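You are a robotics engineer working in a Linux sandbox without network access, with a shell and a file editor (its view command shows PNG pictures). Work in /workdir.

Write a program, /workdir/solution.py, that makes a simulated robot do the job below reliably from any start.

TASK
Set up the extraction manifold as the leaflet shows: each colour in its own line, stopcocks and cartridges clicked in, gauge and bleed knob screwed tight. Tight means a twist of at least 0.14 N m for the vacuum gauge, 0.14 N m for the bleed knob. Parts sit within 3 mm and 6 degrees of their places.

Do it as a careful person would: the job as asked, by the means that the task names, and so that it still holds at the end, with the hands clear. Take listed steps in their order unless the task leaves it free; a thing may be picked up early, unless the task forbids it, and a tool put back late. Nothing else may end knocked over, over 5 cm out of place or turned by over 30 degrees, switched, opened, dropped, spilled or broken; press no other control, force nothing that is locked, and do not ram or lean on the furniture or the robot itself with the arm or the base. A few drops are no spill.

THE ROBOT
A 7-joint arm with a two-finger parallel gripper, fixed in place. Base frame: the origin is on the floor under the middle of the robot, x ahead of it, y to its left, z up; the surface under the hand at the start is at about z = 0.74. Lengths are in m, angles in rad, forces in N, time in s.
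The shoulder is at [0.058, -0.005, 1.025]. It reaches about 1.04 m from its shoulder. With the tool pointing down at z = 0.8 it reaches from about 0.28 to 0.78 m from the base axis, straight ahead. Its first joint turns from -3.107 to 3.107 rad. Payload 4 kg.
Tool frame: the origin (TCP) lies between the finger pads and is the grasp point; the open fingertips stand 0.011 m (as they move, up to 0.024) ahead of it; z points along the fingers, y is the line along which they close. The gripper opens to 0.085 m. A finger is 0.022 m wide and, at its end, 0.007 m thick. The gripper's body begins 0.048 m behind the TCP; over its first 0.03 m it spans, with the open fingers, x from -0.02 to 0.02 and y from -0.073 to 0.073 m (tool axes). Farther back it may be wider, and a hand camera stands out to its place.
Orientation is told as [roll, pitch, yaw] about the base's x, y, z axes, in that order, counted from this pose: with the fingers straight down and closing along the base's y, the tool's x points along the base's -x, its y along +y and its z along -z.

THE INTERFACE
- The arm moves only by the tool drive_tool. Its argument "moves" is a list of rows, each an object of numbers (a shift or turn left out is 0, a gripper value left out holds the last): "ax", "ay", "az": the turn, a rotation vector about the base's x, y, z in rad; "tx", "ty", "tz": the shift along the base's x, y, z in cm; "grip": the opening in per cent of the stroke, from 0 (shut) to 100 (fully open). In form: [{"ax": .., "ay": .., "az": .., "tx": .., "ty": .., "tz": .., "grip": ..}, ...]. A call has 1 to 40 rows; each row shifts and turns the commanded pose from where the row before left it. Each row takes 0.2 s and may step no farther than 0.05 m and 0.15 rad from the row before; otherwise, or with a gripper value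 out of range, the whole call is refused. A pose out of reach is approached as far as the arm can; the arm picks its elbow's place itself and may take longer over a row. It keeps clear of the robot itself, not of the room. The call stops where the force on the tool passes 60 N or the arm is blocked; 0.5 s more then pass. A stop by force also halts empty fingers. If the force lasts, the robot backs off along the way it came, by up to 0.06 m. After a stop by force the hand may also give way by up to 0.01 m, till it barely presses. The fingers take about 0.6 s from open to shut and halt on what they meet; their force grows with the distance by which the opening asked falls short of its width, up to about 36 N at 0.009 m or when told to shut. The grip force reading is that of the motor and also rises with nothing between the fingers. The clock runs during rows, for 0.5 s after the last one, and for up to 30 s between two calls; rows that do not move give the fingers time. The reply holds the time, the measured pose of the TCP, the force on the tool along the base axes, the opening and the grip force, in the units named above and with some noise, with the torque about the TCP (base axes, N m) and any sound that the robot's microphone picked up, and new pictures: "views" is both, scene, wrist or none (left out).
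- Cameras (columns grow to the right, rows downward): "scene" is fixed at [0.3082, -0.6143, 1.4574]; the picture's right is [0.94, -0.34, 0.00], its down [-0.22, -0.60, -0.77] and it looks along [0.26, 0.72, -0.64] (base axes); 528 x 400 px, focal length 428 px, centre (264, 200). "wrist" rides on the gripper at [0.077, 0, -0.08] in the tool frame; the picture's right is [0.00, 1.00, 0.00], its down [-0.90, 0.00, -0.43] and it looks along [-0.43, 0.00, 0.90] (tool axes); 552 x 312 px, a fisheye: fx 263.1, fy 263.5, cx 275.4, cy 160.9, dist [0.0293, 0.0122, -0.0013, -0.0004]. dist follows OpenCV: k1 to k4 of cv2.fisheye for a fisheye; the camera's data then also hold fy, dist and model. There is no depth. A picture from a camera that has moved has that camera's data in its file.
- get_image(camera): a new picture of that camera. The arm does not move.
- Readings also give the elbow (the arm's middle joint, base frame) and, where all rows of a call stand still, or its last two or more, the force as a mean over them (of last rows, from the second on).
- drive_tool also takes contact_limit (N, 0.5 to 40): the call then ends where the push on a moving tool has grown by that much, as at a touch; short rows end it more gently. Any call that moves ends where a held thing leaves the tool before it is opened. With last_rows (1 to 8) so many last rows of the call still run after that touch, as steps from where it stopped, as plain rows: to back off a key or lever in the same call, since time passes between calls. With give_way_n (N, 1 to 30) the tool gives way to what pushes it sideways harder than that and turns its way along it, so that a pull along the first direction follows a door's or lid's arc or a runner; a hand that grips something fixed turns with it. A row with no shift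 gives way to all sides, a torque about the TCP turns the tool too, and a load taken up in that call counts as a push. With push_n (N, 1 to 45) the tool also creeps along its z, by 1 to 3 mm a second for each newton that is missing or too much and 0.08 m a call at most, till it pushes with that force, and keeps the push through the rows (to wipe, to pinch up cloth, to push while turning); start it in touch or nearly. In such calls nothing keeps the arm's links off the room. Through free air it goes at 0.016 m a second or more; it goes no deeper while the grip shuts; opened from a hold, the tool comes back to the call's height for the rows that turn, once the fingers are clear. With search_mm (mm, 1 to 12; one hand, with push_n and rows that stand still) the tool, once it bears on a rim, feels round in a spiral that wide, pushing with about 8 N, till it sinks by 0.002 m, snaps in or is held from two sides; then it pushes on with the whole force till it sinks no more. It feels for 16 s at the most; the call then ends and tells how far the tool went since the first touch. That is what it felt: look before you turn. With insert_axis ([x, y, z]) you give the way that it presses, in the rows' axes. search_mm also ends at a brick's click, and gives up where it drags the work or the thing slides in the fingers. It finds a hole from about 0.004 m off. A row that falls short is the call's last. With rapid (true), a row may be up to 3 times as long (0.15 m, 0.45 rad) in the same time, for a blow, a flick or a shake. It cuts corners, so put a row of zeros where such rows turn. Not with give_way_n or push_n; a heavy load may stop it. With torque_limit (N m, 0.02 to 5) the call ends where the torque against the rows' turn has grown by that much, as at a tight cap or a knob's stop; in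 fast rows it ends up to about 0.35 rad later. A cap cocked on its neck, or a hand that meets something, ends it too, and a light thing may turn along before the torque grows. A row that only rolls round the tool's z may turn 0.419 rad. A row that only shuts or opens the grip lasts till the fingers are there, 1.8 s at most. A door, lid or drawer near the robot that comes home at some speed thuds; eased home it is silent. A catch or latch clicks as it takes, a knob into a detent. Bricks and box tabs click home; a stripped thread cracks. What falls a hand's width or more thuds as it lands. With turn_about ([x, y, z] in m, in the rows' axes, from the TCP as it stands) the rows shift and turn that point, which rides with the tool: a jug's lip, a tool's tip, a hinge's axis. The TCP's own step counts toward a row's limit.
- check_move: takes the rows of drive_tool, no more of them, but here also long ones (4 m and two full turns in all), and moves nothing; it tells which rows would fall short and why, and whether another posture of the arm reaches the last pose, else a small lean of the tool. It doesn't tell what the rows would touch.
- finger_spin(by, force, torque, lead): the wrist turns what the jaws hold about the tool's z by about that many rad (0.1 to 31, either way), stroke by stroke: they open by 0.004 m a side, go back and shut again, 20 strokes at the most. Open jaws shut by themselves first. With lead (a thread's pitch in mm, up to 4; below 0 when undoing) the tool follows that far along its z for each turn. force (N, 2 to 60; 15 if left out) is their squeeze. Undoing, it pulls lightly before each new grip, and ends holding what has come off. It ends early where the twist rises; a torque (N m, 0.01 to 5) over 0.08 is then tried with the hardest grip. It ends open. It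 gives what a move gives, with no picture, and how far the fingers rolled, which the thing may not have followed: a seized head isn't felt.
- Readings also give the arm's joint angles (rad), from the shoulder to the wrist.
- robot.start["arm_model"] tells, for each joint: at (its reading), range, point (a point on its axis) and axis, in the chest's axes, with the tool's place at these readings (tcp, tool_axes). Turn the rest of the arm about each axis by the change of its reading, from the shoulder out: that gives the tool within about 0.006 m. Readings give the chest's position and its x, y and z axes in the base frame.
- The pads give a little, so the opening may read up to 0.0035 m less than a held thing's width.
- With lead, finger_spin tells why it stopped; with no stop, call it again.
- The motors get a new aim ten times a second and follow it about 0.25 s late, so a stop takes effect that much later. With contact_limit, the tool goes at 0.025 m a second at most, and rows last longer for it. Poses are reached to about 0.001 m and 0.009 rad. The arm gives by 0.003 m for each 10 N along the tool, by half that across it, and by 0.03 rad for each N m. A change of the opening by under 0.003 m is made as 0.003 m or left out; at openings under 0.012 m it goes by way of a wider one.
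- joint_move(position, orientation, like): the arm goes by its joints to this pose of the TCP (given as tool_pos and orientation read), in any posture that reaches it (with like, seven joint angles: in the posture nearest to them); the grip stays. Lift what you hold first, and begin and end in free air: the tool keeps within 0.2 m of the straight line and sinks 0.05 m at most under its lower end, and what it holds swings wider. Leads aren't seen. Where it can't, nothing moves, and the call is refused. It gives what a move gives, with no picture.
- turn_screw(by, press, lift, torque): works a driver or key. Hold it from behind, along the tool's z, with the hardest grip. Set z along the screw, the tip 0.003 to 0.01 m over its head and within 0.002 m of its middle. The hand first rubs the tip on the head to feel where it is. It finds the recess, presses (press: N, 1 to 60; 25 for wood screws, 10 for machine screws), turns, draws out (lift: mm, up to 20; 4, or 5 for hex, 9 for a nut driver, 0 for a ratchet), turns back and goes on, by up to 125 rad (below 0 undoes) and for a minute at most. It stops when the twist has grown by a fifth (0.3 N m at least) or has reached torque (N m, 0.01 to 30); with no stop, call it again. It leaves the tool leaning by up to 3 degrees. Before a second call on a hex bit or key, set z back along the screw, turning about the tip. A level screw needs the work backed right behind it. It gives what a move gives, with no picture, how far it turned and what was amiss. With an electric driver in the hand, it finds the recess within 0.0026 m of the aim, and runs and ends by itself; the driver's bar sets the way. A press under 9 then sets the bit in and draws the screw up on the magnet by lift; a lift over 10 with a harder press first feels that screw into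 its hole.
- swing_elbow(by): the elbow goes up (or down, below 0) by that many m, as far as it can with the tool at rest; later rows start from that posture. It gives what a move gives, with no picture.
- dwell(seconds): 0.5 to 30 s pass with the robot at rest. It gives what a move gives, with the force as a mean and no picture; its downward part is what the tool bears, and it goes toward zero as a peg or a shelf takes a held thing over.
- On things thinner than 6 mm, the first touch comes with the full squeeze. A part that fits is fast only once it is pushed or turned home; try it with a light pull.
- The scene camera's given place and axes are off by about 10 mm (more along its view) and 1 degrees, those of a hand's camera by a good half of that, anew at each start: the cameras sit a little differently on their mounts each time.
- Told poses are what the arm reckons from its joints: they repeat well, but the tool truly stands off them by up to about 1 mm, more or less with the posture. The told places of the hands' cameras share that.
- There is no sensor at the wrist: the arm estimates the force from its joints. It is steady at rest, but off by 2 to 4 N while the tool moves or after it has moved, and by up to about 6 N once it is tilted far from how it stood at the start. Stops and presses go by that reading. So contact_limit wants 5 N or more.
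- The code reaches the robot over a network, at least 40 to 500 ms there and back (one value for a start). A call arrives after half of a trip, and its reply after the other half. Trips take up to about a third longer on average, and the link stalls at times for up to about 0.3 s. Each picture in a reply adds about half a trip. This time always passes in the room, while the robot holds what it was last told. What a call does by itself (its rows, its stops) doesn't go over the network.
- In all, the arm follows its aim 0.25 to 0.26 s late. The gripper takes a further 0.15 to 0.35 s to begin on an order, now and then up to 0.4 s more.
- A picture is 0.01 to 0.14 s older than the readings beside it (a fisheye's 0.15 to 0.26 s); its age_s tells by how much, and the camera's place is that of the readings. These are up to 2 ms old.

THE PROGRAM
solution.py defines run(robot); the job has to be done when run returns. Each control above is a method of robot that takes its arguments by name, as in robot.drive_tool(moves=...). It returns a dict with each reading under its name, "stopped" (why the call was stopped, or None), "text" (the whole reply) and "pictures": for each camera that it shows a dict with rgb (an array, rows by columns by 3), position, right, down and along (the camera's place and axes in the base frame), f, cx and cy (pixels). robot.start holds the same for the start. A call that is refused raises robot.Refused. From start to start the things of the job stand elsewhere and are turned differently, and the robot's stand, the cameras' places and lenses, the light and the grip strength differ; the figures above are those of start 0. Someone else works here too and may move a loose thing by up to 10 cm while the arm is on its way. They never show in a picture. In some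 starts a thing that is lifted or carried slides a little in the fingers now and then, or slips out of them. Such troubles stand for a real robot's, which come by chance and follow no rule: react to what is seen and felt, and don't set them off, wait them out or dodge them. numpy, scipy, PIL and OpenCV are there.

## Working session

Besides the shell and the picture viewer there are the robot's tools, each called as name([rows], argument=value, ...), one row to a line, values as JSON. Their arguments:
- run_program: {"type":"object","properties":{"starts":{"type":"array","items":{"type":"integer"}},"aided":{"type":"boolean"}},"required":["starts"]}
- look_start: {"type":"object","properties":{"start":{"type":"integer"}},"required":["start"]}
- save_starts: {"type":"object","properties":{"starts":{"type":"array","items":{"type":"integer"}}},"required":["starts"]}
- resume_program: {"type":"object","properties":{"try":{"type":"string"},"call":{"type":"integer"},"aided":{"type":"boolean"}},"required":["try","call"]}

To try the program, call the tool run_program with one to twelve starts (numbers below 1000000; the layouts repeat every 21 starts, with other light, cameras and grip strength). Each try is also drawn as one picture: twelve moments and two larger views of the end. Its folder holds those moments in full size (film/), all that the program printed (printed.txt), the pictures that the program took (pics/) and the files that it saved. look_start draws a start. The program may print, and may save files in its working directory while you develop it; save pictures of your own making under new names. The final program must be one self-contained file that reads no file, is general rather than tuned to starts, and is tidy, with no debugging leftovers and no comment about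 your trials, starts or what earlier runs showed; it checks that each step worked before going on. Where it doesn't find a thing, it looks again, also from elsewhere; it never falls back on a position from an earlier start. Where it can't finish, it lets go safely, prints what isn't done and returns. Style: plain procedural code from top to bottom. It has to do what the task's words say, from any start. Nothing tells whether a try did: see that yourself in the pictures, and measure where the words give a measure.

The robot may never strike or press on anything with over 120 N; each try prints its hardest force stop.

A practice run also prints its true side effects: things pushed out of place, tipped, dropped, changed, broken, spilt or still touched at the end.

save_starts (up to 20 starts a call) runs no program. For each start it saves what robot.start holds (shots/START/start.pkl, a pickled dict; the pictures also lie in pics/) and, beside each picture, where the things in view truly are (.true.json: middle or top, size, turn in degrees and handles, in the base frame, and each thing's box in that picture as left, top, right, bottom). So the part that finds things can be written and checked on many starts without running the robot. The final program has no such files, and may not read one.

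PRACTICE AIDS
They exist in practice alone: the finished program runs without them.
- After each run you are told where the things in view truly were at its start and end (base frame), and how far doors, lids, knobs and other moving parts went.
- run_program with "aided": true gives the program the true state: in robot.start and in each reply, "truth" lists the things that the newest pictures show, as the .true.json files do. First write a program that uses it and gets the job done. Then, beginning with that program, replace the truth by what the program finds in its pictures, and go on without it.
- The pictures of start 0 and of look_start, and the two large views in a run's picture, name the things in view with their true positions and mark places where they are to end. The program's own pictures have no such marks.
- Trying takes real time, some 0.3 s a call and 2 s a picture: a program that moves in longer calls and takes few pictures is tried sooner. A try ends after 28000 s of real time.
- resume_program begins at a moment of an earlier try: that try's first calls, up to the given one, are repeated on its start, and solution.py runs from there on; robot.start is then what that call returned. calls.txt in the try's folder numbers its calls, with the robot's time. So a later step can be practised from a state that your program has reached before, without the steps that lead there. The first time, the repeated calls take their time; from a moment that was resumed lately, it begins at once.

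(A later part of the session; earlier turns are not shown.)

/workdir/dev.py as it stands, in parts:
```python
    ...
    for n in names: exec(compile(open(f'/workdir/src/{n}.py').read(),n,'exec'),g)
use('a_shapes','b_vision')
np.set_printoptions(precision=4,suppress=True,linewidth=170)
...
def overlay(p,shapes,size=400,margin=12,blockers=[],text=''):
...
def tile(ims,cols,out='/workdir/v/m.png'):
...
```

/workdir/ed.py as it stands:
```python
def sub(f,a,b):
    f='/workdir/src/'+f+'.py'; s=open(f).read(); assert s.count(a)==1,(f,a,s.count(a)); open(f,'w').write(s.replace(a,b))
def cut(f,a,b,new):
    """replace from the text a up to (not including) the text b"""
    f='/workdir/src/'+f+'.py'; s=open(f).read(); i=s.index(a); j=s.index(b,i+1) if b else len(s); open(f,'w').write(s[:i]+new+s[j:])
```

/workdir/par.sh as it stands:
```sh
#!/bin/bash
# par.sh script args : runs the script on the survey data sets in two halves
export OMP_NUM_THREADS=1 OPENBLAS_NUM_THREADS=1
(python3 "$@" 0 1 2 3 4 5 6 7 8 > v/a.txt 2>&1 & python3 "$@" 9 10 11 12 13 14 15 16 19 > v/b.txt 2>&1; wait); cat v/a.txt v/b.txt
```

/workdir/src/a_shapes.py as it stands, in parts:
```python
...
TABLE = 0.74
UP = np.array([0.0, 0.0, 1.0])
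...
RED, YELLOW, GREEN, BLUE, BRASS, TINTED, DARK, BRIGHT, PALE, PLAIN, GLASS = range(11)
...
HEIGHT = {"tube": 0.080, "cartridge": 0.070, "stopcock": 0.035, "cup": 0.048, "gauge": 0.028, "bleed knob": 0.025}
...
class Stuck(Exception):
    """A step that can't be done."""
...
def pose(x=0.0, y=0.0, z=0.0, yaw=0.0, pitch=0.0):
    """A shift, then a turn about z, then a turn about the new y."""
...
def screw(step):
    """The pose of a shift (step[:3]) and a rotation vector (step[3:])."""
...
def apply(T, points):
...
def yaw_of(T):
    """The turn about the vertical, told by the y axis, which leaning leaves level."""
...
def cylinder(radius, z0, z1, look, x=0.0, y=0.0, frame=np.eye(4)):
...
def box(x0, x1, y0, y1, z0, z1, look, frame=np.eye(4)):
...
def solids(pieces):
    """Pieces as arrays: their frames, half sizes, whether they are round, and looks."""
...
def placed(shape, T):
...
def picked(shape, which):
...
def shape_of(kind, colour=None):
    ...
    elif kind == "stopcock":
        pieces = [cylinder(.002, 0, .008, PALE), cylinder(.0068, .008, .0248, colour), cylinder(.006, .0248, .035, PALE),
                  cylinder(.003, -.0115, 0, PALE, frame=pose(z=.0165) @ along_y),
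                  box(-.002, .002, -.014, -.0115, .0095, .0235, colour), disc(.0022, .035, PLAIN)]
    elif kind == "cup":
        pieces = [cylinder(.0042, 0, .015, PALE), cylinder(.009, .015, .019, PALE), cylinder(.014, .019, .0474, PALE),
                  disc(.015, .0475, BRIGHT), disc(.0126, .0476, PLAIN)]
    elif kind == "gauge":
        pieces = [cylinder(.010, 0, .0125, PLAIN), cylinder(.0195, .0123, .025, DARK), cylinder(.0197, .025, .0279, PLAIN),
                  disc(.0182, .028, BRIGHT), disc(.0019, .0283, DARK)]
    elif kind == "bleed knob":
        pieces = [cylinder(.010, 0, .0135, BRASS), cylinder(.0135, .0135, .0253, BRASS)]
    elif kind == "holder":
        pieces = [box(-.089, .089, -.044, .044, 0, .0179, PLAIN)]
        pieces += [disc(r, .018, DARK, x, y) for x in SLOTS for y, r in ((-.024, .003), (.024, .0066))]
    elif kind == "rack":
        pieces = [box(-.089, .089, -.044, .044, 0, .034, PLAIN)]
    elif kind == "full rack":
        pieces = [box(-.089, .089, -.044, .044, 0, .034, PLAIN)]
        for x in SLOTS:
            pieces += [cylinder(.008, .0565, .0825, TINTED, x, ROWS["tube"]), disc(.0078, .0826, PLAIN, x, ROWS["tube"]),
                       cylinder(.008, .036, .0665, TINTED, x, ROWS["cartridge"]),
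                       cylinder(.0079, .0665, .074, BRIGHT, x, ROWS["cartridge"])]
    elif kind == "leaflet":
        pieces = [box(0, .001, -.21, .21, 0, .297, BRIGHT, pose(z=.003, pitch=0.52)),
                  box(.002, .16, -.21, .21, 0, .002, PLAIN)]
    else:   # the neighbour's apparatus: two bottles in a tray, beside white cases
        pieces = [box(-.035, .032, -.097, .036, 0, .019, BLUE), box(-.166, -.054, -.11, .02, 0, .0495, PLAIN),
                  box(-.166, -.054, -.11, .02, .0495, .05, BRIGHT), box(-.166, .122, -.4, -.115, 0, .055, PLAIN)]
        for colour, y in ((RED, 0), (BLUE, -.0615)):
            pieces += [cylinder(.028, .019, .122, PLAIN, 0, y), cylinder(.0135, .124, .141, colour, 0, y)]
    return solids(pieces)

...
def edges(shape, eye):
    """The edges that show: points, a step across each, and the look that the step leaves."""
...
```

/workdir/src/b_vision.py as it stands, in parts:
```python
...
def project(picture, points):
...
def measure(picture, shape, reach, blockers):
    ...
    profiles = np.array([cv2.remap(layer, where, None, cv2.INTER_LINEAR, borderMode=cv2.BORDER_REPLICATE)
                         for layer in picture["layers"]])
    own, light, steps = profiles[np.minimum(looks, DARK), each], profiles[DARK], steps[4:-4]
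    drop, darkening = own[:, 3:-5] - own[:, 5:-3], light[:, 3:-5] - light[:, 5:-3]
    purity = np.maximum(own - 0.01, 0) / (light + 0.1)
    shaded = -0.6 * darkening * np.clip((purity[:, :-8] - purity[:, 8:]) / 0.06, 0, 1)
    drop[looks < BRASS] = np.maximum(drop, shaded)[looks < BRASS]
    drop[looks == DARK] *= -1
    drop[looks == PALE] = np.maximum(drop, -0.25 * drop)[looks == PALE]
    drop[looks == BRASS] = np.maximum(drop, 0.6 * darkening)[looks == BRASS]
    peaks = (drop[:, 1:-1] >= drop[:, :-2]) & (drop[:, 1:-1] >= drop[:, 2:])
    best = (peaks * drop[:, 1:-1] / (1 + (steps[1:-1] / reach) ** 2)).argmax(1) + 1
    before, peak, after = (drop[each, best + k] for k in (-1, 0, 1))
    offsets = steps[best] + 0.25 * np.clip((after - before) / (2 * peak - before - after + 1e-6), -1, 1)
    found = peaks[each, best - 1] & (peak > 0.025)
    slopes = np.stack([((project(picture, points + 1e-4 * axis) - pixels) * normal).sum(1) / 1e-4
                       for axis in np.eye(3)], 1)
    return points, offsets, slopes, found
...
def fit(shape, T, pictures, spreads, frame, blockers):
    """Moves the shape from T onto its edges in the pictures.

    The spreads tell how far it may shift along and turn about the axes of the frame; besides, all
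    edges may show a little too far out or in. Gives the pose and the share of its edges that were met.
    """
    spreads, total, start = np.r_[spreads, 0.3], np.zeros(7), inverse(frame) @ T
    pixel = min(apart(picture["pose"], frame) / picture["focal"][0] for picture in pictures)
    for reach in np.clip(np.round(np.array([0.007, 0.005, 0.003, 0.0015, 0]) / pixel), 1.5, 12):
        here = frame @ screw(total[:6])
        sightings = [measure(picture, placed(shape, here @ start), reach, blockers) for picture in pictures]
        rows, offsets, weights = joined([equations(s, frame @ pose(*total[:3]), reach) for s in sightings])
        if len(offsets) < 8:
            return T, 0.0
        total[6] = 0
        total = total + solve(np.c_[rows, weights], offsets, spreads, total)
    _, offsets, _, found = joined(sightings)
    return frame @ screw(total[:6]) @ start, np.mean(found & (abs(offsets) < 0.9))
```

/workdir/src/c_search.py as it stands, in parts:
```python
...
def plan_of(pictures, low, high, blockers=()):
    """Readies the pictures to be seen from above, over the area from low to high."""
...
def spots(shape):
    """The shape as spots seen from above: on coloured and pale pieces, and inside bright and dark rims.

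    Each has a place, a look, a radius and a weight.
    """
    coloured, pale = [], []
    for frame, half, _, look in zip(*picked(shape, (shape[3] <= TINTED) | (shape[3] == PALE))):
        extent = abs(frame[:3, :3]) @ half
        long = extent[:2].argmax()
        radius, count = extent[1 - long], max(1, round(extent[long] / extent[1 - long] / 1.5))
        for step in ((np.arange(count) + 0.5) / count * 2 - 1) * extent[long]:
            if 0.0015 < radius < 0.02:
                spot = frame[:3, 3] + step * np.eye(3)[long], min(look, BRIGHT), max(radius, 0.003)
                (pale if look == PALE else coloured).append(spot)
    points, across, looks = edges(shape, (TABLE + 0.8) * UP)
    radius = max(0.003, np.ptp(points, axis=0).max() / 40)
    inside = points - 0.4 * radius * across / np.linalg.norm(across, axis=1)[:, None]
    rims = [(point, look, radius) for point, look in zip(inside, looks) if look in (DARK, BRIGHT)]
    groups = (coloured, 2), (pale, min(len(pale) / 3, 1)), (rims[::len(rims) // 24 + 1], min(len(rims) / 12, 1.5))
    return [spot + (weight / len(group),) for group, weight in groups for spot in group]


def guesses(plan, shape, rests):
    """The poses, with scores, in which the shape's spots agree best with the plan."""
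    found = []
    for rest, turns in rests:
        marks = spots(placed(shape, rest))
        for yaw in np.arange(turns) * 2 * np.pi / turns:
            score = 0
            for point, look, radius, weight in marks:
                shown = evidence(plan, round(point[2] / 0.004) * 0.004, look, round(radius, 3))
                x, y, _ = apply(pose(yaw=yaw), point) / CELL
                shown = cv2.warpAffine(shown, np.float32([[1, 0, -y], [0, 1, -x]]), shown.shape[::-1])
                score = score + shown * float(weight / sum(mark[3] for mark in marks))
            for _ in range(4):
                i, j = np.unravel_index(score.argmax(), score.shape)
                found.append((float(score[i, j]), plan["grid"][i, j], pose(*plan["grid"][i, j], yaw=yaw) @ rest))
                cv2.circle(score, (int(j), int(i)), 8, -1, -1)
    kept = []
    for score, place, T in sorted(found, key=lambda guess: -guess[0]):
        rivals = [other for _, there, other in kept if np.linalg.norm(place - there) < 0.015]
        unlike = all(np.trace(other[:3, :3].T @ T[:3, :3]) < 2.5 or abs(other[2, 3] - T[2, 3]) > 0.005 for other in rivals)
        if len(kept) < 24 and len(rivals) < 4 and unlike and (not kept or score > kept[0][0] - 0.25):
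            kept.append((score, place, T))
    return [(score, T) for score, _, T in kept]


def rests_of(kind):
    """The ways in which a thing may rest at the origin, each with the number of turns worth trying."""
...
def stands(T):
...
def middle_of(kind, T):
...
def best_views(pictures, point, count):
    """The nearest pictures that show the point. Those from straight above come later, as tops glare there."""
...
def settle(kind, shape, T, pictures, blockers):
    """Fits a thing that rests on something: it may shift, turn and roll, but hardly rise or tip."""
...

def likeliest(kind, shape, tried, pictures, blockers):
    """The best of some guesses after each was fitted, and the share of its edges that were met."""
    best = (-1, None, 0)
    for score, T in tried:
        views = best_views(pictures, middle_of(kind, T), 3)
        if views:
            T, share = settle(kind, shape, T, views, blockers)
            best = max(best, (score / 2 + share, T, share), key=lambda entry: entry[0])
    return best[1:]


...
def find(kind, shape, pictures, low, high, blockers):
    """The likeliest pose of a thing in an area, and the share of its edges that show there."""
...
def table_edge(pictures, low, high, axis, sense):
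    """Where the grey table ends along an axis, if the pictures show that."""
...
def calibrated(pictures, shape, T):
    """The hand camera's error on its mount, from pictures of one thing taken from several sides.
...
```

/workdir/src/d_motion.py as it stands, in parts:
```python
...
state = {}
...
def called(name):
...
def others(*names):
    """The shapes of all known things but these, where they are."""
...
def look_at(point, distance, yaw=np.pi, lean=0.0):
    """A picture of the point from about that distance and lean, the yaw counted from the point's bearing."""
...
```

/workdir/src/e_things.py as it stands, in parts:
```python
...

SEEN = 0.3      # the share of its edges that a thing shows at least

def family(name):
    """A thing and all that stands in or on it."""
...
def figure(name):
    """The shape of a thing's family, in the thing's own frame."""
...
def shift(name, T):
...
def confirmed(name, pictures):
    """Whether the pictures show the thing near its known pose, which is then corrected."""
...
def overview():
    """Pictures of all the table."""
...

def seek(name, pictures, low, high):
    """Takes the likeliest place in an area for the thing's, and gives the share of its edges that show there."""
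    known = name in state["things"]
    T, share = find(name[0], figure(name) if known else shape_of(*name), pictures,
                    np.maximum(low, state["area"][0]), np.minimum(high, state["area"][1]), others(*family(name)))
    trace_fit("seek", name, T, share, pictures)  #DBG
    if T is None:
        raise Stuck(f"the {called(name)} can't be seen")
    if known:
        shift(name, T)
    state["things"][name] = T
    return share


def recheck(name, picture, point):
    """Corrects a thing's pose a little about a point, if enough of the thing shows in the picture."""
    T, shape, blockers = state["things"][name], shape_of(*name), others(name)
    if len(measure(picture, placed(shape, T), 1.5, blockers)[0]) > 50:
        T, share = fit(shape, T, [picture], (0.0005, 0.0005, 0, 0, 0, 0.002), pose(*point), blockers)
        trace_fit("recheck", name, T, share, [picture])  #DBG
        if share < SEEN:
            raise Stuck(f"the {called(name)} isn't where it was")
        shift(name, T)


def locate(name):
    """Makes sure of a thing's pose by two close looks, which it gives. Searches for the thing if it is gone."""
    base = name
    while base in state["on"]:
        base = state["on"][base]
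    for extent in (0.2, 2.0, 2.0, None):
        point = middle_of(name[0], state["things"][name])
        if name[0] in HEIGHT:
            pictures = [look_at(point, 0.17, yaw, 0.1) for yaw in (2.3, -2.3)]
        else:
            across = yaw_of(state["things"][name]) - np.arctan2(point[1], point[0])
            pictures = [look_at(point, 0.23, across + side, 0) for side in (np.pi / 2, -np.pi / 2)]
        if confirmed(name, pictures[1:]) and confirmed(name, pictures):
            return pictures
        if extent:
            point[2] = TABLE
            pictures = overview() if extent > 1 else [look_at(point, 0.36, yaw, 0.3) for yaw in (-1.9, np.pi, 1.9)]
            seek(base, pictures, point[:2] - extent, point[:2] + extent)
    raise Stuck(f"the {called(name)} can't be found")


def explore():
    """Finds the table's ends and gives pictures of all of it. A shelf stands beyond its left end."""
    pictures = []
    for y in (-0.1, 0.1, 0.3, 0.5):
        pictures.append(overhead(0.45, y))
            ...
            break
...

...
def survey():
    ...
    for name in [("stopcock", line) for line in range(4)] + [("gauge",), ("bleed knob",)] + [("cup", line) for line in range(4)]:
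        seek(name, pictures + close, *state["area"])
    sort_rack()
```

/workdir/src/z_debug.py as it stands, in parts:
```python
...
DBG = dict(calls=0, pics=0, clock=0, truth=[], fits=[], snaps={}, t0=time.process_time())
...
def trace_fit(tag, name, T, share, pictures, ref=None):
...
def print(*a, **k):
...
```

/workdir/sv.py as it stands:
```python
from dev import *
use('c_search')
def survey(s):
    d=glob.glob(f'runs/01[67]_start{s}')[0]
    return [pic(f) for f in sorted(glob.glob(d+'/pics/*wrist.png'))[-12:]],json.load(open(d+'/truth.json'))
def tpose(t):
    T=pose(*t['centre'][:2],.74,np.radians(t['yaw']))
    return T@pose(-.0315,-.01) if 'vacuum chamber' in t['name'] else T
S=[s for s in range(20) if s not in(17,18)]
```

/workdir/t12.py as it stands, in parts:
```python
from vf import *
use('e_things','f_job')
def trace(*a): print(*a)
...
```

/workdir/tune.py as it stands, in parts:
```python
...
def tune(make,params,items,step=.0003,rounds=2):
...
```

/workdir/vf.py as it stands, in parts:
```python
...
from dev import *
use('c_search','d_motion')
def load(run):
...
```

View /workdir/v/m.png

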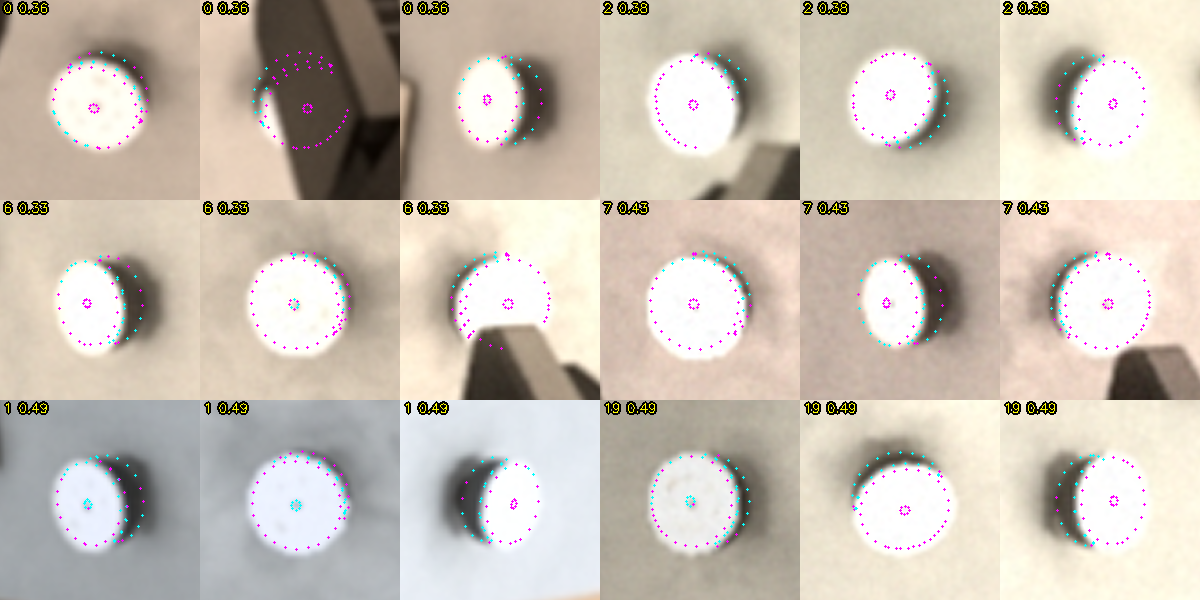

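```bash
cd /workdir && cat > e1.py <<'E'
from ed import *
sub('a_shapes','cylinder(.0197, .025, .0279, PLAIN)','cylinder(.0199, .025, .0279, PALE)')
sub('c_search','''    Each has a place, a look, a radius and a weight.
    """
    coloured, pale = [], []''','''    Each has a place, a look, a radius and a weight. That is negative beyond the ends of a small part
    that lies, where a plug of the same colour would have its cable.
    """
    coloured, pale, beyond = [], [], []''')
sub('c_search','''                (pale if look == PALE else coloured).append(spot)
''','''                (pale if look == PALE else coloured).append(spot)
    for frame, half, _, look in zip(*picked(shape, shape[2] & (shape[3] < BRASS) & (abs(shape[0][:, 2, 2]) < 0.5))):
        beyond += [(apply(frame, [0, 0, end * (half[2] + 0.02)]) - 0.004 * UP, look, 0.003) for end in (-1, 1)]
''')
sub('c_search','''    groups = (coloured, 2), (pale, min(len(pale) / 3, 1)), (rims[::len(rims) // 24 + 1], min(len(rims) / 12, 1.5))
''','''    groups = (coloured, 2), (pale, min(len(pale) / 3, 1)), (rims[::len(rims) // 24 + 1], min(len(rims) / 12, 1.5)), (beyond, -1.5)
''')
sub('c_search','''                score = score + shown * float(weight / sum(mark[3] for mark in marks))''','''                score = score + (shown if weight > 0 else np.maximum(shown, 0)) * float(weight / full)''')
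sub('c_search','''        marks = spots(placed(shape, rest))
''','''        marks = spots(placed(shape, rest))
        full = sum(max(mark[3], 0) for mark in marks)
''')
E
python3 e1.py; time ./par.sh t16.py stopcock,gauge
```

```text
0 s 0.71/0.55 riv 0.58/0.43 | s 0.65/0.48 riv 0.64/0.17 | s 0.72/0.44 riv 0.67/0.24 | s 0.77/0.58 | g 0.51/0.41 riv 0.45/0.10
1 s 0.65/0.51 riv 0.64/0.49! | s 0.73/0.60 riv 0.53/0.23 | s 0.72/0.72 riv 0.62/0.20 | s 0.80/0.68 | g 0.69/0.55 riv 0.49/0.14
2 s 0.76/0.66 riv 0.65/0.22 | s 0.60/0.53 riv 0.57/0.15 | s 0.78/0.66 riv 0.64/0.24 | s 0.74/0.70 | g 0.44/0.30 riv 0.40/0.23!
3 g 0.76/0.63 | s 0.74/0.77 riv 0.62/0.31 | s 0.77/0.73 riv 0.73/0.34 | s 0.74/0.78 riv 0.65/0.48 | s 0.86/0.68
4 g 0.76/0.51 | s 0.78/0.71 riv 0.54/0.25 | s 0.74/0.64 riv 0.65/0.27 | s 0.72/0.70 riv 0.63/0.45 | s 0.87/0.80
5 s 0.68/0.68 riv 0.66/0.28 | s 0.63/0.70 riv 0.53/0.24 | s 0.75/0.81 riv 0.63/0.37 | s 0.79/0.72 | g 0.71/0.62
6 s 0.69/0.60 riv 0.68/0.21 | s 0.66/0.62 riv 0.50/0.26 | s 0.65/0.45 riv 0.60/0.27 | s 0.70/0.60 | g 0.50/0.32 riv 0.50/0.09
7 g 0.51/0.34 riv 0.37/0.14 | s 0.71/0.68 riv 0.62/0.41 | s 0.64/0.50 riv 0.67/0.32 | s 0.66/0.75 riv 0.54/0.32 | s 0.67/0.57 riv 0.45/0.22
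8 s 0.67/0.76 riv 0.60/0.37 | s 0.72/0.71 riv 0.49/0.22 | s 0.72/0.65 riv 0.63/0.29 | s 0.80/0.83 | g 0.73/0.58
9 g 0.79/0.61 | s 0.75/0.71 riv 0.54/0.35 | s 0.80/0.78 | s 0.77/0.79 riv 0.60/0.36 | s 0.85/0.71
10 g 0.79/0.59 | s 0.78/0.68 riv 0.59/0.41 | s 0.70/0.70 riv 0.54/0.19 | s 0.76/0.71 riv 0.68/0.20 | s 0.81/0.70
11 g 0.81/0.77 | s 0.80/0.72 riv 0.62/0.47 | s 0.74/0.67 riv 0.55/0.14 | s 0.78/0.67 riv 0.54/0.42 | s 0.80/0.81
12 g 0.73/0.63 | s 0.76/0.62 riv 0.64/0.38 | s 0.63/0.71 riv 0.62/0.36 | s 0.80/0.72 riv 0.63/0.41 | s 0.80/0.80
13 g 0.70/0.50 | s 0.77/0.73 riv 0.60/0.47 | s 0.76/0.68 riv 0.61/0.28 | s 0.72/0.62 riv 0.67/0.21 | s 0.78/0.82
14 g 0.71/0.51 | s 0.64/0.52 riv 0.63/0.31 | s 0.69/0.81 riv 0.47/0.10 | s 0.72/0.71 riv 0.68/0.35 | s 0.83/0.59 riv 0.72/0.28
15 g 0.81/0.65 | s 0.79/0.67 riv 0.62/0.38 | s 0.78/0.72 | s 0.67/0.69 riv 0.68/0.58! | s 0.78/0.68
16 g 0.77/0.62 | s 0.75/0.68 riv 0.61/0.36 | s 0.79/0.75 riv 0.65/0.34 | s 0.84/0.73 riv 0.70/0.22 | s 0.81/0.74
19 g 0.64/0.40 riv 0.41/0.20 | s 0.70/0.65 riv 0.66/0.47 | s 0.67/0.65 riv 0.56/0.21 | s 0.74/0.70 riv 0.68/0.23 | s 0.81/0.71 riv 0.70/0.20
real	0m53.780s
user	1m45.359s
sys	0m0.747s
```

```bash
cd /workdir && cat > t18.py <<'E'
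from sv import *
ims=[]
for s,n in ((1,('stopcock',0)),(15,('stopcock',2)),(11,('stopcock',0)),(3,('stopcock',2))):
    ps,tr=survey(s); things,m,x0,y0=pickle.load(open(f'v/things{s}.pkl','rb')); low,high=(x0+.02,y0-1.1),(x0+.66,y0-.01)
    for p in ps: p['pose']=p['told']@(m if np.shape(m)==(4,4) else screw(m))
    B=[placed(shape_of(*k),U) for k,U in things.items() if k[0] not in HEIGHT]; sh=shape_of(*n); res=[]
    for score,T in guesses(plan_of(ps,low,high,B),sh,rests_of(n[0])):
        v=best_views(ps,middle_of(n[0],T),3)
        if v: T,share=settle(n[0],sh,T,v,B); res.append((score/2+share,score,share,np.linalg.norm(middle_of(n[0],T)-middle_of(n[0],things[n]))<.015,T,v))
    for own in (True,False):
        r=max([r for r in res if r[3]==own],key=lambda r:r[0])
        ims+=[overlay(p,[placed(sh,r[4])],200,22,B,'%d %.2f/%.2f %s'%(s,r[1],r[2],stands(r[4]))) for p in r[5]]
tile(ims,6)
E
python3 t18.py
```

```text
(no output)
```

View /workdir/v/m.png

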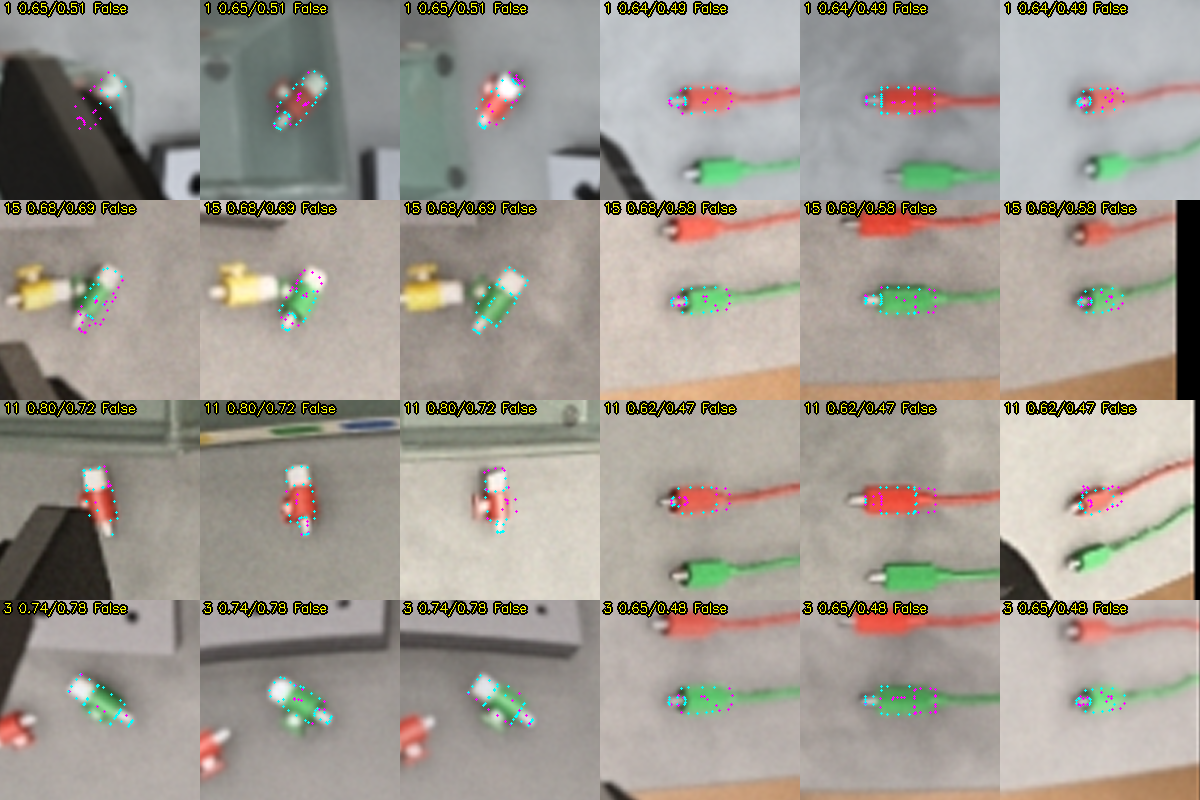

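```bash
cd /workdir && cat > e1.py <<'E'
from ed import *
sub('c_search','''    Each has a place, a look, a radius and a weight. That is negative beyond the ends of a small part
    that lies, where a plug of the same colour would have its cable.
    """
    coloured, pale, beyond = [], [], []''','''    Each has a place, a look, a radius and a weight.
    """
    coloured, pale = [], []''')
cut('c_search','    for frame, half, _, look in zip(*picked(shape, shape[2] & (shape[3] < BRASS)','    points, across, looks = edges(shape, (TABLE','')
sub('c_search',', (beyond, -1.5)','')
sub('c_search','''(shown if weight > 0 else np.maximum(shown, 0)) * float(weight / full)''','''shown * float(weight / sum(mark[3] for mark in marks))''')
sub('c_search','''        full = sum(max(mark[3], 0) for mark in marks)
''','')
sub('b_vision','''    drop[looks == PALE] = np.maximum(drop, -0.25 * drop)[looks == PALE]
''','''    drop[looks == PALE] = (np.maximum(drop, -0.25 * drop) * (profiles[TINTED, :, :-8] < 0.25))[looks == PALE]
''')
E
python3 e1.py; time ./par.sh t16.py stopcock,gauge
```

```text
0 s 0.72/0.54 riv 0.58/0.34 | s 0.65/0.49 riv 0.64/0.17 | s 0.73/0.44 riv 0.58/0.29 | s 0.78/0.58 | g 0.51/0.41 riv 0.45/0.10
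1 s 0.65/0.52 riv 0.64/0.41! | s 0.66/0.62 riv 0.53/0.23 | s 0.72/0.72 riv 0.51/0.25 | s 0.80/0.68 | g 0.69/0.55 riv 0.49/0.14
2 s 0.76/0.66 riv 0.61/0.31 | s 0.60/0.53 riv 0.57/0.15 | s 0.78/0.66 riv 0.64/0.24 | s 0.74/0.65 | g 0.44/0.30 riv 0.40/0.21!
3 g 0.76/0.63 | s 0.74/0.77 riv 0.62/0.29 | s 0.77/0.73 riv 0.73/0.35 | s 0.74/0.78 riv 0.60/0.45 | s 0.86/0.61
4 g 0.76/0.51 | s 0.78/0.68 riv 0.54/0.24 | s 0.67/0.70 riv 0.65/0.27 | s 0.72/0.70 riv 0.63/0.45 | s 0.87/0.82
5 s 0.68/0.64 riv 0.61/0.33 | s 0.71/0.66 riv 0.53/0.24 | s 0.82/0.75 riv 0.68/0.24 | s 0.80/0.72 | g 0.71/0.62
6 s 0.69/0.60 riv 0.68/0.22 | s 0.66/0.62 riv 0.47/0.24 | s 0.65/0.46 riv 0.60/0.28 | s 0.71/0.60 | g 0.50/0.32 riv 0.50/0.10
7 g 0.51/0.34 riv 0.37/0.14 | s 0.71/0.68 riv 0.62/0.55 | s 0.64/0.51 riv 0.67/0.32 | s 0.66/0.75 riv 0.53/0.32 | s 0.68/0.59 riv 0.45/0.22
8 s 0.67/0.77 riv 0.57/0.49 | s 0.72/0.72 riv 0.49/0.23 | s 0.72/0.66 riv 0.69/0.23 | s 0.80/0.80 | g 0.73/0.58
9 g 0.79/0.61 | s 0.75/0.71 riv 0.54/0.34 | s 0.80/0.78 | s 0.77/0.79 riv 0.60/0.41 | s 0.85/0.71
10 g 0.79/0.59 | s 0.78/0.66 riv 0.60/0.35 | s 0.70/0.74 riv 0.54/0.19 | s 0.76/0.71 riv 0.53/0.25 | s 0.81/0.70
11 g 0.81/0.77 | s 0.80/0.72 riv 0.62/0.38 | s 0.74/0.67 riv 0.55/0.14 | s 0.78/0.71 riv 0.54/0.37 | s 0.80/0.81
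12 g 0.73/0.63 | s 0.76/0.62 riv 0.64/0.37 | s 0.69/0.67 riv 0.62/0.35 | s 0.73/0.76 riv 0.63/0.38 | s 0.80/0.80
13 g 0.70/0.50 | s 0.77/0.73 riv 0.60/0.33 | s 0.76/0.68 riv 0.61/0.28 | s 0.72/0.58 riv 0.59/0.22 | s 0.78/0.82
14 g 0.71/0.51 | s 0.67/0.66 riv 0.61/0.28 | s 0.69/0.82 riv 0.66/0.53 | s 0.72/0.71 riv 0.68/0.31 | s 0.84/0.60 riv 0.72/0.23
15 g 0.81/0.65 | s 0.79/0.67 riv 0.62/0.37 | s 0.78/0.72 | s 0.67/0.69 riv 0.68/0.53 | s 0.78/0.68
16 g 0.77/0.62 | s 0.75/0.66 riv 0.61/0.32 | s 0.80/0.74 riv 0.65/0.32 | s 0.84/0.73 riv 0.70/0.22 | s 0.81/0.74
19 g 0.64/0.40 riv 0.41/0.20 | s 0.67/0.66 riv 0.60/0.40 | s 0.68/0.64 riv 0.56/0.18 | s 0.74/0.70 riv 0.60/0.32 | s 0.81/0.71
real	0m50.510s
user	1m38.896s
sys	0m0.715s
```

```bash
cd /workdir && cat > e1.py <<'E'
from ed import *
sub('b_vision','''(np.maximum(drop, -0.25 * drop) * (profiles[TINTED, :, :-8] < 0.25))[looks == PALE]''','''np.maximum(drop, -0.25 * drop)[looks == PALE]''')
sub('c_search','''def likeliest(kind''','''def trails(picture, point, colour):
    """Whether the colour at a point runs on far from it, as from a plug along its cable."""
    layer, (u, v) = picture["layers"][colour], project(picture, point).astype(int)
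    patches = cv2.connectedComponents((layer >= 0.3 * layer[v - 1:v + 2, u - 1:u + 2].mean()).astype(np.uint8))[1]
    length = np.ptp(np.argwhere(patches == patches[v, u]), axis=0).max() / picture["focal"][0]
    return length * np.linalg.norm(picture["pose"][:3, 3] - point) > 0.06


def likeliest(kind''')
sub('c_search','''            T, share = settle(kind, shape, T, views, blockers)
''','''            plug = kind == "stopcock" and np.mean([trails(view, middle_of(kind, T), shape[3].min()) for view in views]) > 0.6
            T, share = settle(kind, shape, T, views, blockers)
            share *= 0.4 if plug else 1
''')
E
python3 e1.py; sed -i 's/if v: T,share=settle(n\[0\],sh,T,v,B);/if v: T,share=likeliest(n[0],sh,[(score,T)],ps,B);/' t16.py; time ./par.sh t16.py stopcock,cup,'bleed knob'
```

```text
0 s 0.72/0.55 riv 0.58/0.20 | s 0.65/0.48 riv 0.55/0.21 | s 0.73/0.44 riv 0.67/0.10 | s 0.78/0.58 | b 0.71/0.66 riv 0.60/0.29 | c 0.68/0.57 | c 0.70/0.48 | c 0.64/0.51 | c 0.58/0.45
1 s 0.65/0.51 riv 0.64/0.16 | s 0.73/0.60 riv 0.53/0.23 | s 0.72/0.72 riv 0.62/0.08 | s 0.80/0.68 | b 0.66/0.84 riv 0.51/0.39 | c 0.64/0.71 | c 0.60/0.64 | c 0.62/0.72 | c 0.70/0.58
2 s 0.76/0.66 riv 0.61/0.31 | s 0.60/0.53 riv 0.48/0.17 | s 0.78/0.66 riv 0.67/0.09 | s 0.74/0.70 | b 0.68/0.54 riv 0.62/0.20 | c 0.69/0.46 | c 0.58/0.39 | c 0.49/0.42 | c 0.54/0.31
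3 b 0.81/0.70 riv 0.90/0.26 | s 0.74/0.77 riv 0.62/0.12 | s 0.77/0.73 riv 0.73/0.34 | s 0.74/0.78 riv 0.65/0.19 | s 0.86/0.68 | c 0.70/0.70 | c 0.68/0.72 | c 0.62/0.64 | c 0.58/0.64
4 b 0.89/0.81 riv 0.85/0.31 | s 0.78/0.71 riv 0.66/0.07 | s 0.74/0.64 riv 0.65/0.11 | s 0.72/0.70 riv 0.63/0.18 | s 0.87/0.80 | c 0.74/0.80 | c 0.57/0.71 | c 0.62/0.67 | c 0.67/0.64
5 s 0.68/0.68 riv 0.68/0.11 | s 0.64/0.70 riv 0.53/0.24 | s 0.75/0.81 riv 0.63/0.15 | s 0.80/0.72 | b 0.63/0.88 riv 0.53/0.23 | c 0.80/0.68 | c 0.69/0.75 | c 0.69/0.61 | c 0.54/0.21
6 s 0.69/0.60 riv 0.68/0.09 | s 0.66/0.62 riv 0.47/0.28 | s 0.65/0.45 riv 0.67/0.09 | s 0.71/0.60 | b 0.81/0.74 riv 0.61/0.12 | c 0.60/0.64 | c 0.68/0.49 | c 0.72/0.49 | c 0.55/0.22
7 b 0.82/0.69 riv 0.84/0.25 | s 0.71/0.68 riv 0.62/0.16 | s 0.64/0.50 riv 0.67/0.13 | s 0.66/0.75 riv 0.66/0.07 | s 0.68/0.57 riv 0.45/0.09 | c 0.73/0.63 | c 0.60/0.54 | c 0.67/0.54 | c 0.65/0.43
8 s 0.67/0.76 riv 0.60/0.15 | s 0.72/0.71 riv 0.49/0.22 | s 0.72/0.64 riv 0.69/0.09 | s 0.80/0.83 | b 0.83/0.66 riv 0.58/0.28 | c 0.67/0.73 | c 0.74/0.62 | c 0.72/0.61 | c 0.46/0.70
9 b 0.85/0.89 riv 0.90/0.20 | s 0.75/0.71 riv 0.69/0.07 | s 0.80/0.78 | s 0.77/0.79 riv 0.60/0.14 | s 0.85/0.71 | c 0.76/0.75 | c 0.66/0.55 | c 0.73/0.68 | c 0.66/0.68
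10 b 0.75/0.86 riv 0.87/0.27 | s 0.78/0.68 riv 0.60/0.16 | s 0.70/0.70 riv 0.54/0.07 | s 0.76/0.71 riv 0.65/0.09 | s 0.81/0.70 | c 0.71/0.74 | c 0.70/0.75 | c 0.66/0.81 | c 0.64/0.46
11 b 0.00/0.00 riv 0.89/0.25! | s 0.80/0.72 riv 0.56/0.24 | s 0.74/0.67 riv 0.55/0.06 | s 0.78/0.71 riv 0.68/0.12 | s 0.80/0.81 | c 0.79/0.79 | c 0.61/0.84 | c 0.73/0.80 | c 0.71/0.75
12 b 0.83/0.87 riv 0.89/0.32 | s 0.76/0.62 riv 0.64/0.15 | s 0.63/0.71 riv 0.62/0.36 | s 0.80/0.72 riv 0.63/0.16 | s 0.80/0.80 | c 0.76/0.78 | c 0.73/0.63 | c 0.60/0.75 | c 0.63/0.68
13 b 0.85/0.70 riv 0.91/0.23 | s 0.77/0.73 riv 0.60/0.19 | s 0.76/0.68 riv 0.61/0.28 | s 0.72/0.62 riv 0.67/0.09 | s 0.78/0.82 | c 0.75/0.68 | c 0.62/0.62 | c 0.66/0.74 | c 0.65/0.63
14 b 0.89/0.69 riv 0.90/0.38 | s 0.67/0.66 riv 0.63/0.19 | s 0.69/0.81 riv 0.47/0.04 | s 0.72/0.71 riv 0.68/0.35 | s 0.84/0.61 riv 0.72/0.28 | c 0.67/0.77 | c 0.66/0.57 | c 0.60/0.63 | c 0.59/0.54
15 b 0.84/0.80 riv 0.89/0.36 | s 0.79/0.67 riv 0.62/0.15 | s 0.78/0.72 | s 0.67/0.69 riv 0.68/0.23 | s 0.78/0.68 | c 0.70/0.66 | c 0.63/0.69 | c 0.64/0.57 | c 0.52/0.45
16 b 0.78/0.83 riv 0.89/0.36 | s 0.75/0.68 riv 0.71/0.22 | s 0.80/0.75 riv 0.65/0.34 | s 0.84/0.73 riv 0.70/0.09 | s 0.81/0.74 | c 0.67/0.75 | c 0.77/0.69 | c 0.65/0.69 | c 0.58/0.63
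19 b 0.89/0.81 riv 0.80/0.20 | s 0.70/0.65 riv 0.62/0.21 | s 0.68/0.65 riv 0.56/0.21 | s 0.74/0.70 riv 0.68/0.23 | s 0.81/0.71 | c 0.75/0.69 | c 0.70/0.64 | c 0.70/0.54 | c 0.62/0.51
real	1m44.562s
user	3m25.057s
sys	0m1.061s
```

```bash
cd /workdir && cat > t8.py <<'E'
from sv import *
TN={'chamber':'vacuum chamber','carrier':'carrier','lid':'lid','tube':'collection','cartridge':'cartridge','stopcock':'stopcock','cup':'cup'}
def mid(n,T): return apply(T,[.0315,.01,0]) if n[0]=='chamber' else middle_of(n[0],T)
for s in map(int,sys.argv[1:]):
    ps,tr=survey(s); t0=time.time(); out=[]; old=pickle.load(open(f'v/things{s}.pkl','rb'))[0]
    y0=table_edge(ps,(.38,-.2),(.7,.8),1,1); x0=table_edge(ps,(.1,-.3),(.5,.2),0,-1); low,high=(x0+.02,y0-1.1),(x0+.66,y0-.01)
    things={}; T,sh=find('lid',shape_of('lid'),ps,low,high,[])
    m,sh=calibrated(best_views(ps,T[:3,3],7),shape_of('lid'),T)
    for p in ps: p['pose']=p['told']@m
    for n in [('lid',),('carrier',),('chamber',),('leaflet',),('apparatus',),('full rack',),('holder',)]+[('stopcock',i) for i in range(4)]+[('gauge',),('bleed knob',)]+[('cup',i) for i in range(4)]:
        T,sh=find(n[0],shape_of(*n),ps,low,high,[placed(shape_of(*k),U) for k,U in things.items()]); things[n]=T
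        e=[np.linalg.norm(mid(n,T)[:2]-t['centre'][:2]) for t in tr if TN.get(n[0],'?') in t['name']]
        if not e or n==('stopcock',3): e=[np.linalg.norm(mid(n,T)[:2]-mid(n,old[n])[:2])]
        if min(e)>.012 or sh<.36 and n[0]!='apparatus': out.append('%s %.2f %d'%(n,sh,min(e)*1000)+(' L' if n[0]=='cup' and not stands(T) else ''))
    print(s,'|'.join(out),'%.0fs'%(time.time()-t0),flush=True)
    pickle.dump((things,m,x0,y0),open(f'v/new{s}.pkl','wb'))
E
time ./par.sh t8.py
```

```text
0 ('stopcock', 2) 0.52 15 30s
1  28s
2 ('gauge',) 0.30 0|('cup', 2) 0.31 433 L|('cup', 3) 0.40 224 L 29s
3  29s
4  29s
5  29s
6 ('leaflet',) 0.36 2|('gauge',) 0.33 1|('cup', 3) 0.33 247 L 25s
7 ('gauge',) 0.34 0 28s
8 ('leaflet',) 0.32 2 28s
9  29s
10 ('cup', 3) 0.38 20 L 29s
11 ('leaflet',) 0.23 214|('holder',) 0.31 215|('stopcock', 1) 0.13 88|('bleed knob',) 0.21 613|('cup', 2) 0.29 142 L|('cup', 3) 0.34 129 L 30s
12 ('leaflet',) 0.27 2 29s
13  27s
14  29s
15 ('leaflet',) 0.26 2 28s
16 ('leaflet',) 0.30 3 27s
19 ('leaflet',) 0.26 2 28s
real	4m20.399s
user	8m33.960s
sys	0m1.652s
```

```bash
cd /workdir && cat > t19.py <<'E'
from sv import *
ims=[]
for s,n,w in ((11,('leaflet',),'things'),(11,('leaflet',),'new'),(12,('leaflet',),'new')):
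    ps,tr=survey(s); things,m,x0,y0=pickle.load(open(f'v/{w}{s}.pkl','rb'))
    for p in ps: p['pose']=p['told']@(m if np.shape(m)==(4,4) else screw(m))
    v=best_views(ps,middle_of(n[0],things[n]),3); T,sh=settle(n[0],shape_of(*n),things[n],v,[])
    ims+=[overlay(p,[placed(shape_of(*n),T)],300,14,[],'%d %.2f'%(s,sh)) for p in v[:2]]
for s,n,w in ((2,('cup',2),'new'),(2,('cup',3),'new'),(6,('cup',3),'new'),(2,('cup',2),'things'),(2,('cup',3),'things'),(6,('cup',3),'things')):
    ps,tr=survey(s); things,m,x0,y0=pickle.load(open(f'v/{w}{s}.pkl','rb'))
    for p in ps: p['pose']=p['told']@(m if np.shape(m)==(4,4) else screw(m))
    v=best_views(ps,middle_of(n[0],things[n]),3); T,sh=settle(n[0],shape_of(*n),things[n],v,[])
    ims+=[overlay(p,[placed(shape_of(*n),T)],300,24,[],'%d %s %.2f'%(s,w,sh)) for p in v[:1]]
tile(ims,4)
E
python3 t19.py
```

```text
(no output)
```

View /workdir/v/m.png

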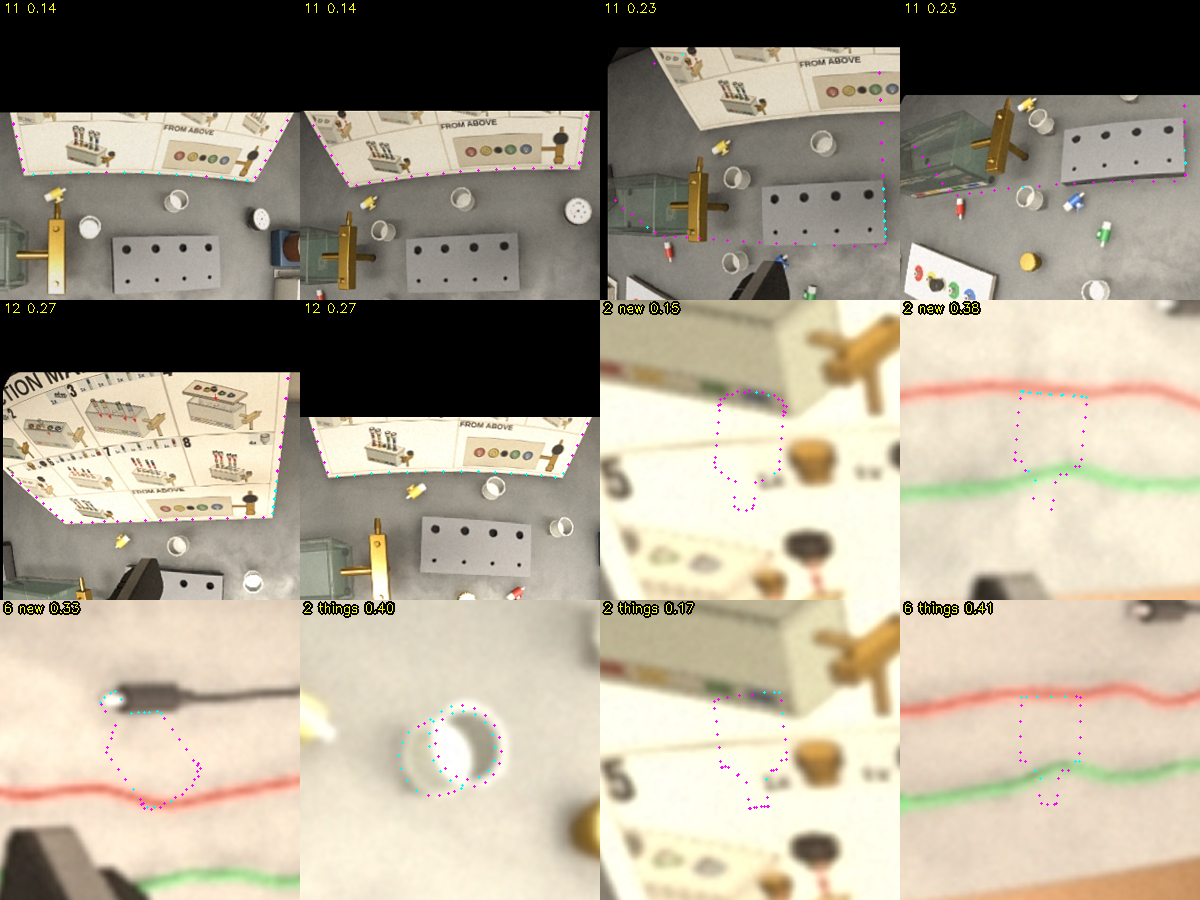

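```bash
cd /workdir && cat > t20.py <<'E'
from tune import *
import sv
its=[]
for s in (1,3,4,5,8,9,11,12,13,15,16,19):
    ps,tr=sv.survey(s); things,m,x0,y0=pickle.load(open(f'v/things{s}.pkl','rb'))
    for p in ps: p['pose']=p['told']@(m if np.shape(m)==(4,4) else screw(m))
    n=('leaflet',); its.append((dict(name=n,tag='seek',T=things[n],things=things),best_views(ps,middle_of(n[0],things[n]),3)))
    print(s,np.round([things[n][0,3]-x0,things[n][1,3]-y0,np.degrees(yaw_of(things[n]))],3),np.round([things['apparatus',][0,3]-x0,things['apparatus',][1,3]-y0,np.degrees(yaw_of(things['apparatus',]))],3))
tune(lambda n,w,z,p,h:[box(0,.001,-w,w,0,h,BRIGHT,pose(z=z,pitch=p*10)),box(.002,.16,-.2,.2,0,.002,PLAIN)],[.21,.003,.052,.297],its,step=.0015,rounds=3)
E
time python3 t20.py
```

```text
1 [ 0.483 -0.671 -2.516] [ 0.361 -0.996 -2.292]
3 [ 0.475 -0.702  0.254] [ 0.362 -1.006  0.313]
4 [ 0.479 -0.661  0.657] [ 0.355 -0.996  0.028]
5 [ 0.474 -0.736  2.858] [ 0.357 -1.001 -0.91 ]
8 [ 0.461 -0.664  0.721] [ 0.355 -0.991 -1.148]
9 [ 0.457 -0.685  1.795] [ 0.355 -0.999 -0.017]
11 [ 0.483 -0.733  1.444] [ 0.365 -1.017 -2.1  ]
12 [ 0.49  -0.679  1.235] [ 0.364 -1.006 -2.621]
13 [ 0.488 -0.72  -1.887] [ 0.362 -1.005 -0.75 ]
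15 [ 0.471 -0.688  0.062] [ 0.362 -1.017 -0.352]
16 [ 0.468 -0.622 -0.789] [ 0.359 -1.018 -0.271]
19 [ 0.49  -0.678  1.36 ] [ 0.367 -1.011 -0.794]
start 0.342
0.569 [0.2115, 0.003, 0.052, 0.297]
0.569 [0.2115, 0.003, 0.052, 0.297]
0.569 [0.2115, 0.003, 0.052, 0.297]
real	0m14.271s
user	0m14.299s
sys	0m0.192s
```

```bash
cd /workdir && cat > e1.py <<'E'
from ed import *
sub('a_shapes','box(0, .001, -.21, .21, 0, .297','box(0, .001, -.2115, .2115, 0, .297')
sub('b_vision','''np.mean(found & (abs(offsets) < 0.9))''','''np.sum(found & (abs(offsets) < 0.9)) / (len(found) + 12)''')
sub('e_things','SEEN = 0.3 ','SEEN = 0.26')
cut('e_things','def seek(','def recheck','''def seek(name, pictures, low, high, rejected=()):
    """Takes the likeliest place in an area for the thing's, and gives the share of its edges that show there."""
    known = name in state["things"]
    T, share = find(name[0], figure(name) if known else shape_of(*name), pictures, np.maximum(low, state["area"][0]),
                    np.minimum(high, state["area"][1]), others(*family(name)) + list(rejected))
    trace_fit("seek", name, T, share, pictures)  #DBG
    if T is None:
        raise Stuck(f"the {called(name)} can't be seen")
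    if known:
        shift(name, T)
    state["things"][name] = T
    return share


''')
cut('e_things','def locate(','def explore','''def close_looks(name):
    """Two pictures of a thing's known place, from different sides."""
    point = middle_of(name[0], state["things"][name])
    if name[0] in HEIGHT:
        return [look_at(point, 0.17, yaw, 0.1) for yaw in (2.3, -2.3)]
    across = yaw_of(state["things"][name]) - np.arctan2(point[1], point[0])
    return [look_at(point, 0.23, across + side, 0) for side in (np.pi / 2, -np.pi / 2)]


def locate(name):
    """Makes sure of a thing's pose by two close looks, which it gives.

    If the thing is gone, it is sought nearby and then all over the table, leaving out what was mistaken for it.
    """
    base, rejected = name, []
    while base in state["on"]:
        base = state["on"][base]
    for attempt in range(7):
        pictures = close_looks(name)
        if confirmed(name, pictures[1:]) and confirmed(name, pictures):
            return pictures
        x, y, _ = middle_of(base[0], state["things"][base])
        if attempt == 0:
            wide = [look_at(np.array([x, y, TABLE]), 0.36, yaw, 0.3) for yaw in (-1.9, np.pi, 1.9)]
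            seek(base, wide, (x - 0.2, y - 0.2), (x + 0.2, y + 0.2))
        elif attempt < 6:
            wide = overview() if attempt in (1, 4) else wide
            rejected = [] if attempt == 5 else rejected + [solids([cylinder(0.015, TABLE, TABLE + 0.04, PLAIN, x, y)])]
            seek(base, wide, *state["area"], rejected)
    raise Stuck(f"the {called(name)} can't be found")


''')
sub('e_things','''        seek(name, pictures + close, *state["area"])
''','''        if seek(name, pictures + close, *state["area"]) < 0.45:
            locate(name)
''')
E
python3 e1.py; time ./par.sh t8.py
```

```text
0 ('stopcock', 2) 0.46 15 28s
1  29s
2 ('gauge',) 0.28 0|('cup', 2) 0.25 433 L|('cup', 3) 0.34 224 L 31s
3 ('leaflet',) 0.15 123|('holder',) 0.48 91|('stopcock', 1) 0.04 125|('cup', 3) 0.21 245 L 31s
4  30s
5  30s
6 ('leaflet',) 0.17 315|('gauge',) 0.31 1|('bleed knob',) 0.21 373|('cup', 1) 0.22 214 L|('cup', 2) 0.28 248 L|('cup', 3) 0.24 196 L 27s
7 ('leaflet',) 0.44 738|('full rack',) 0.13 866|('gauge',) 0.32 0 31s
8  29s
9  27s
10 ('cup', 3) 0.33 19 L 31s
11 ('bleed knob',) 0.18 613 30s
12  30s
13  29s
14  30s
15  29s
16  29s
19  30s
real	4m28.665s
user	8m51.937s
sys	0m1.392s
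```

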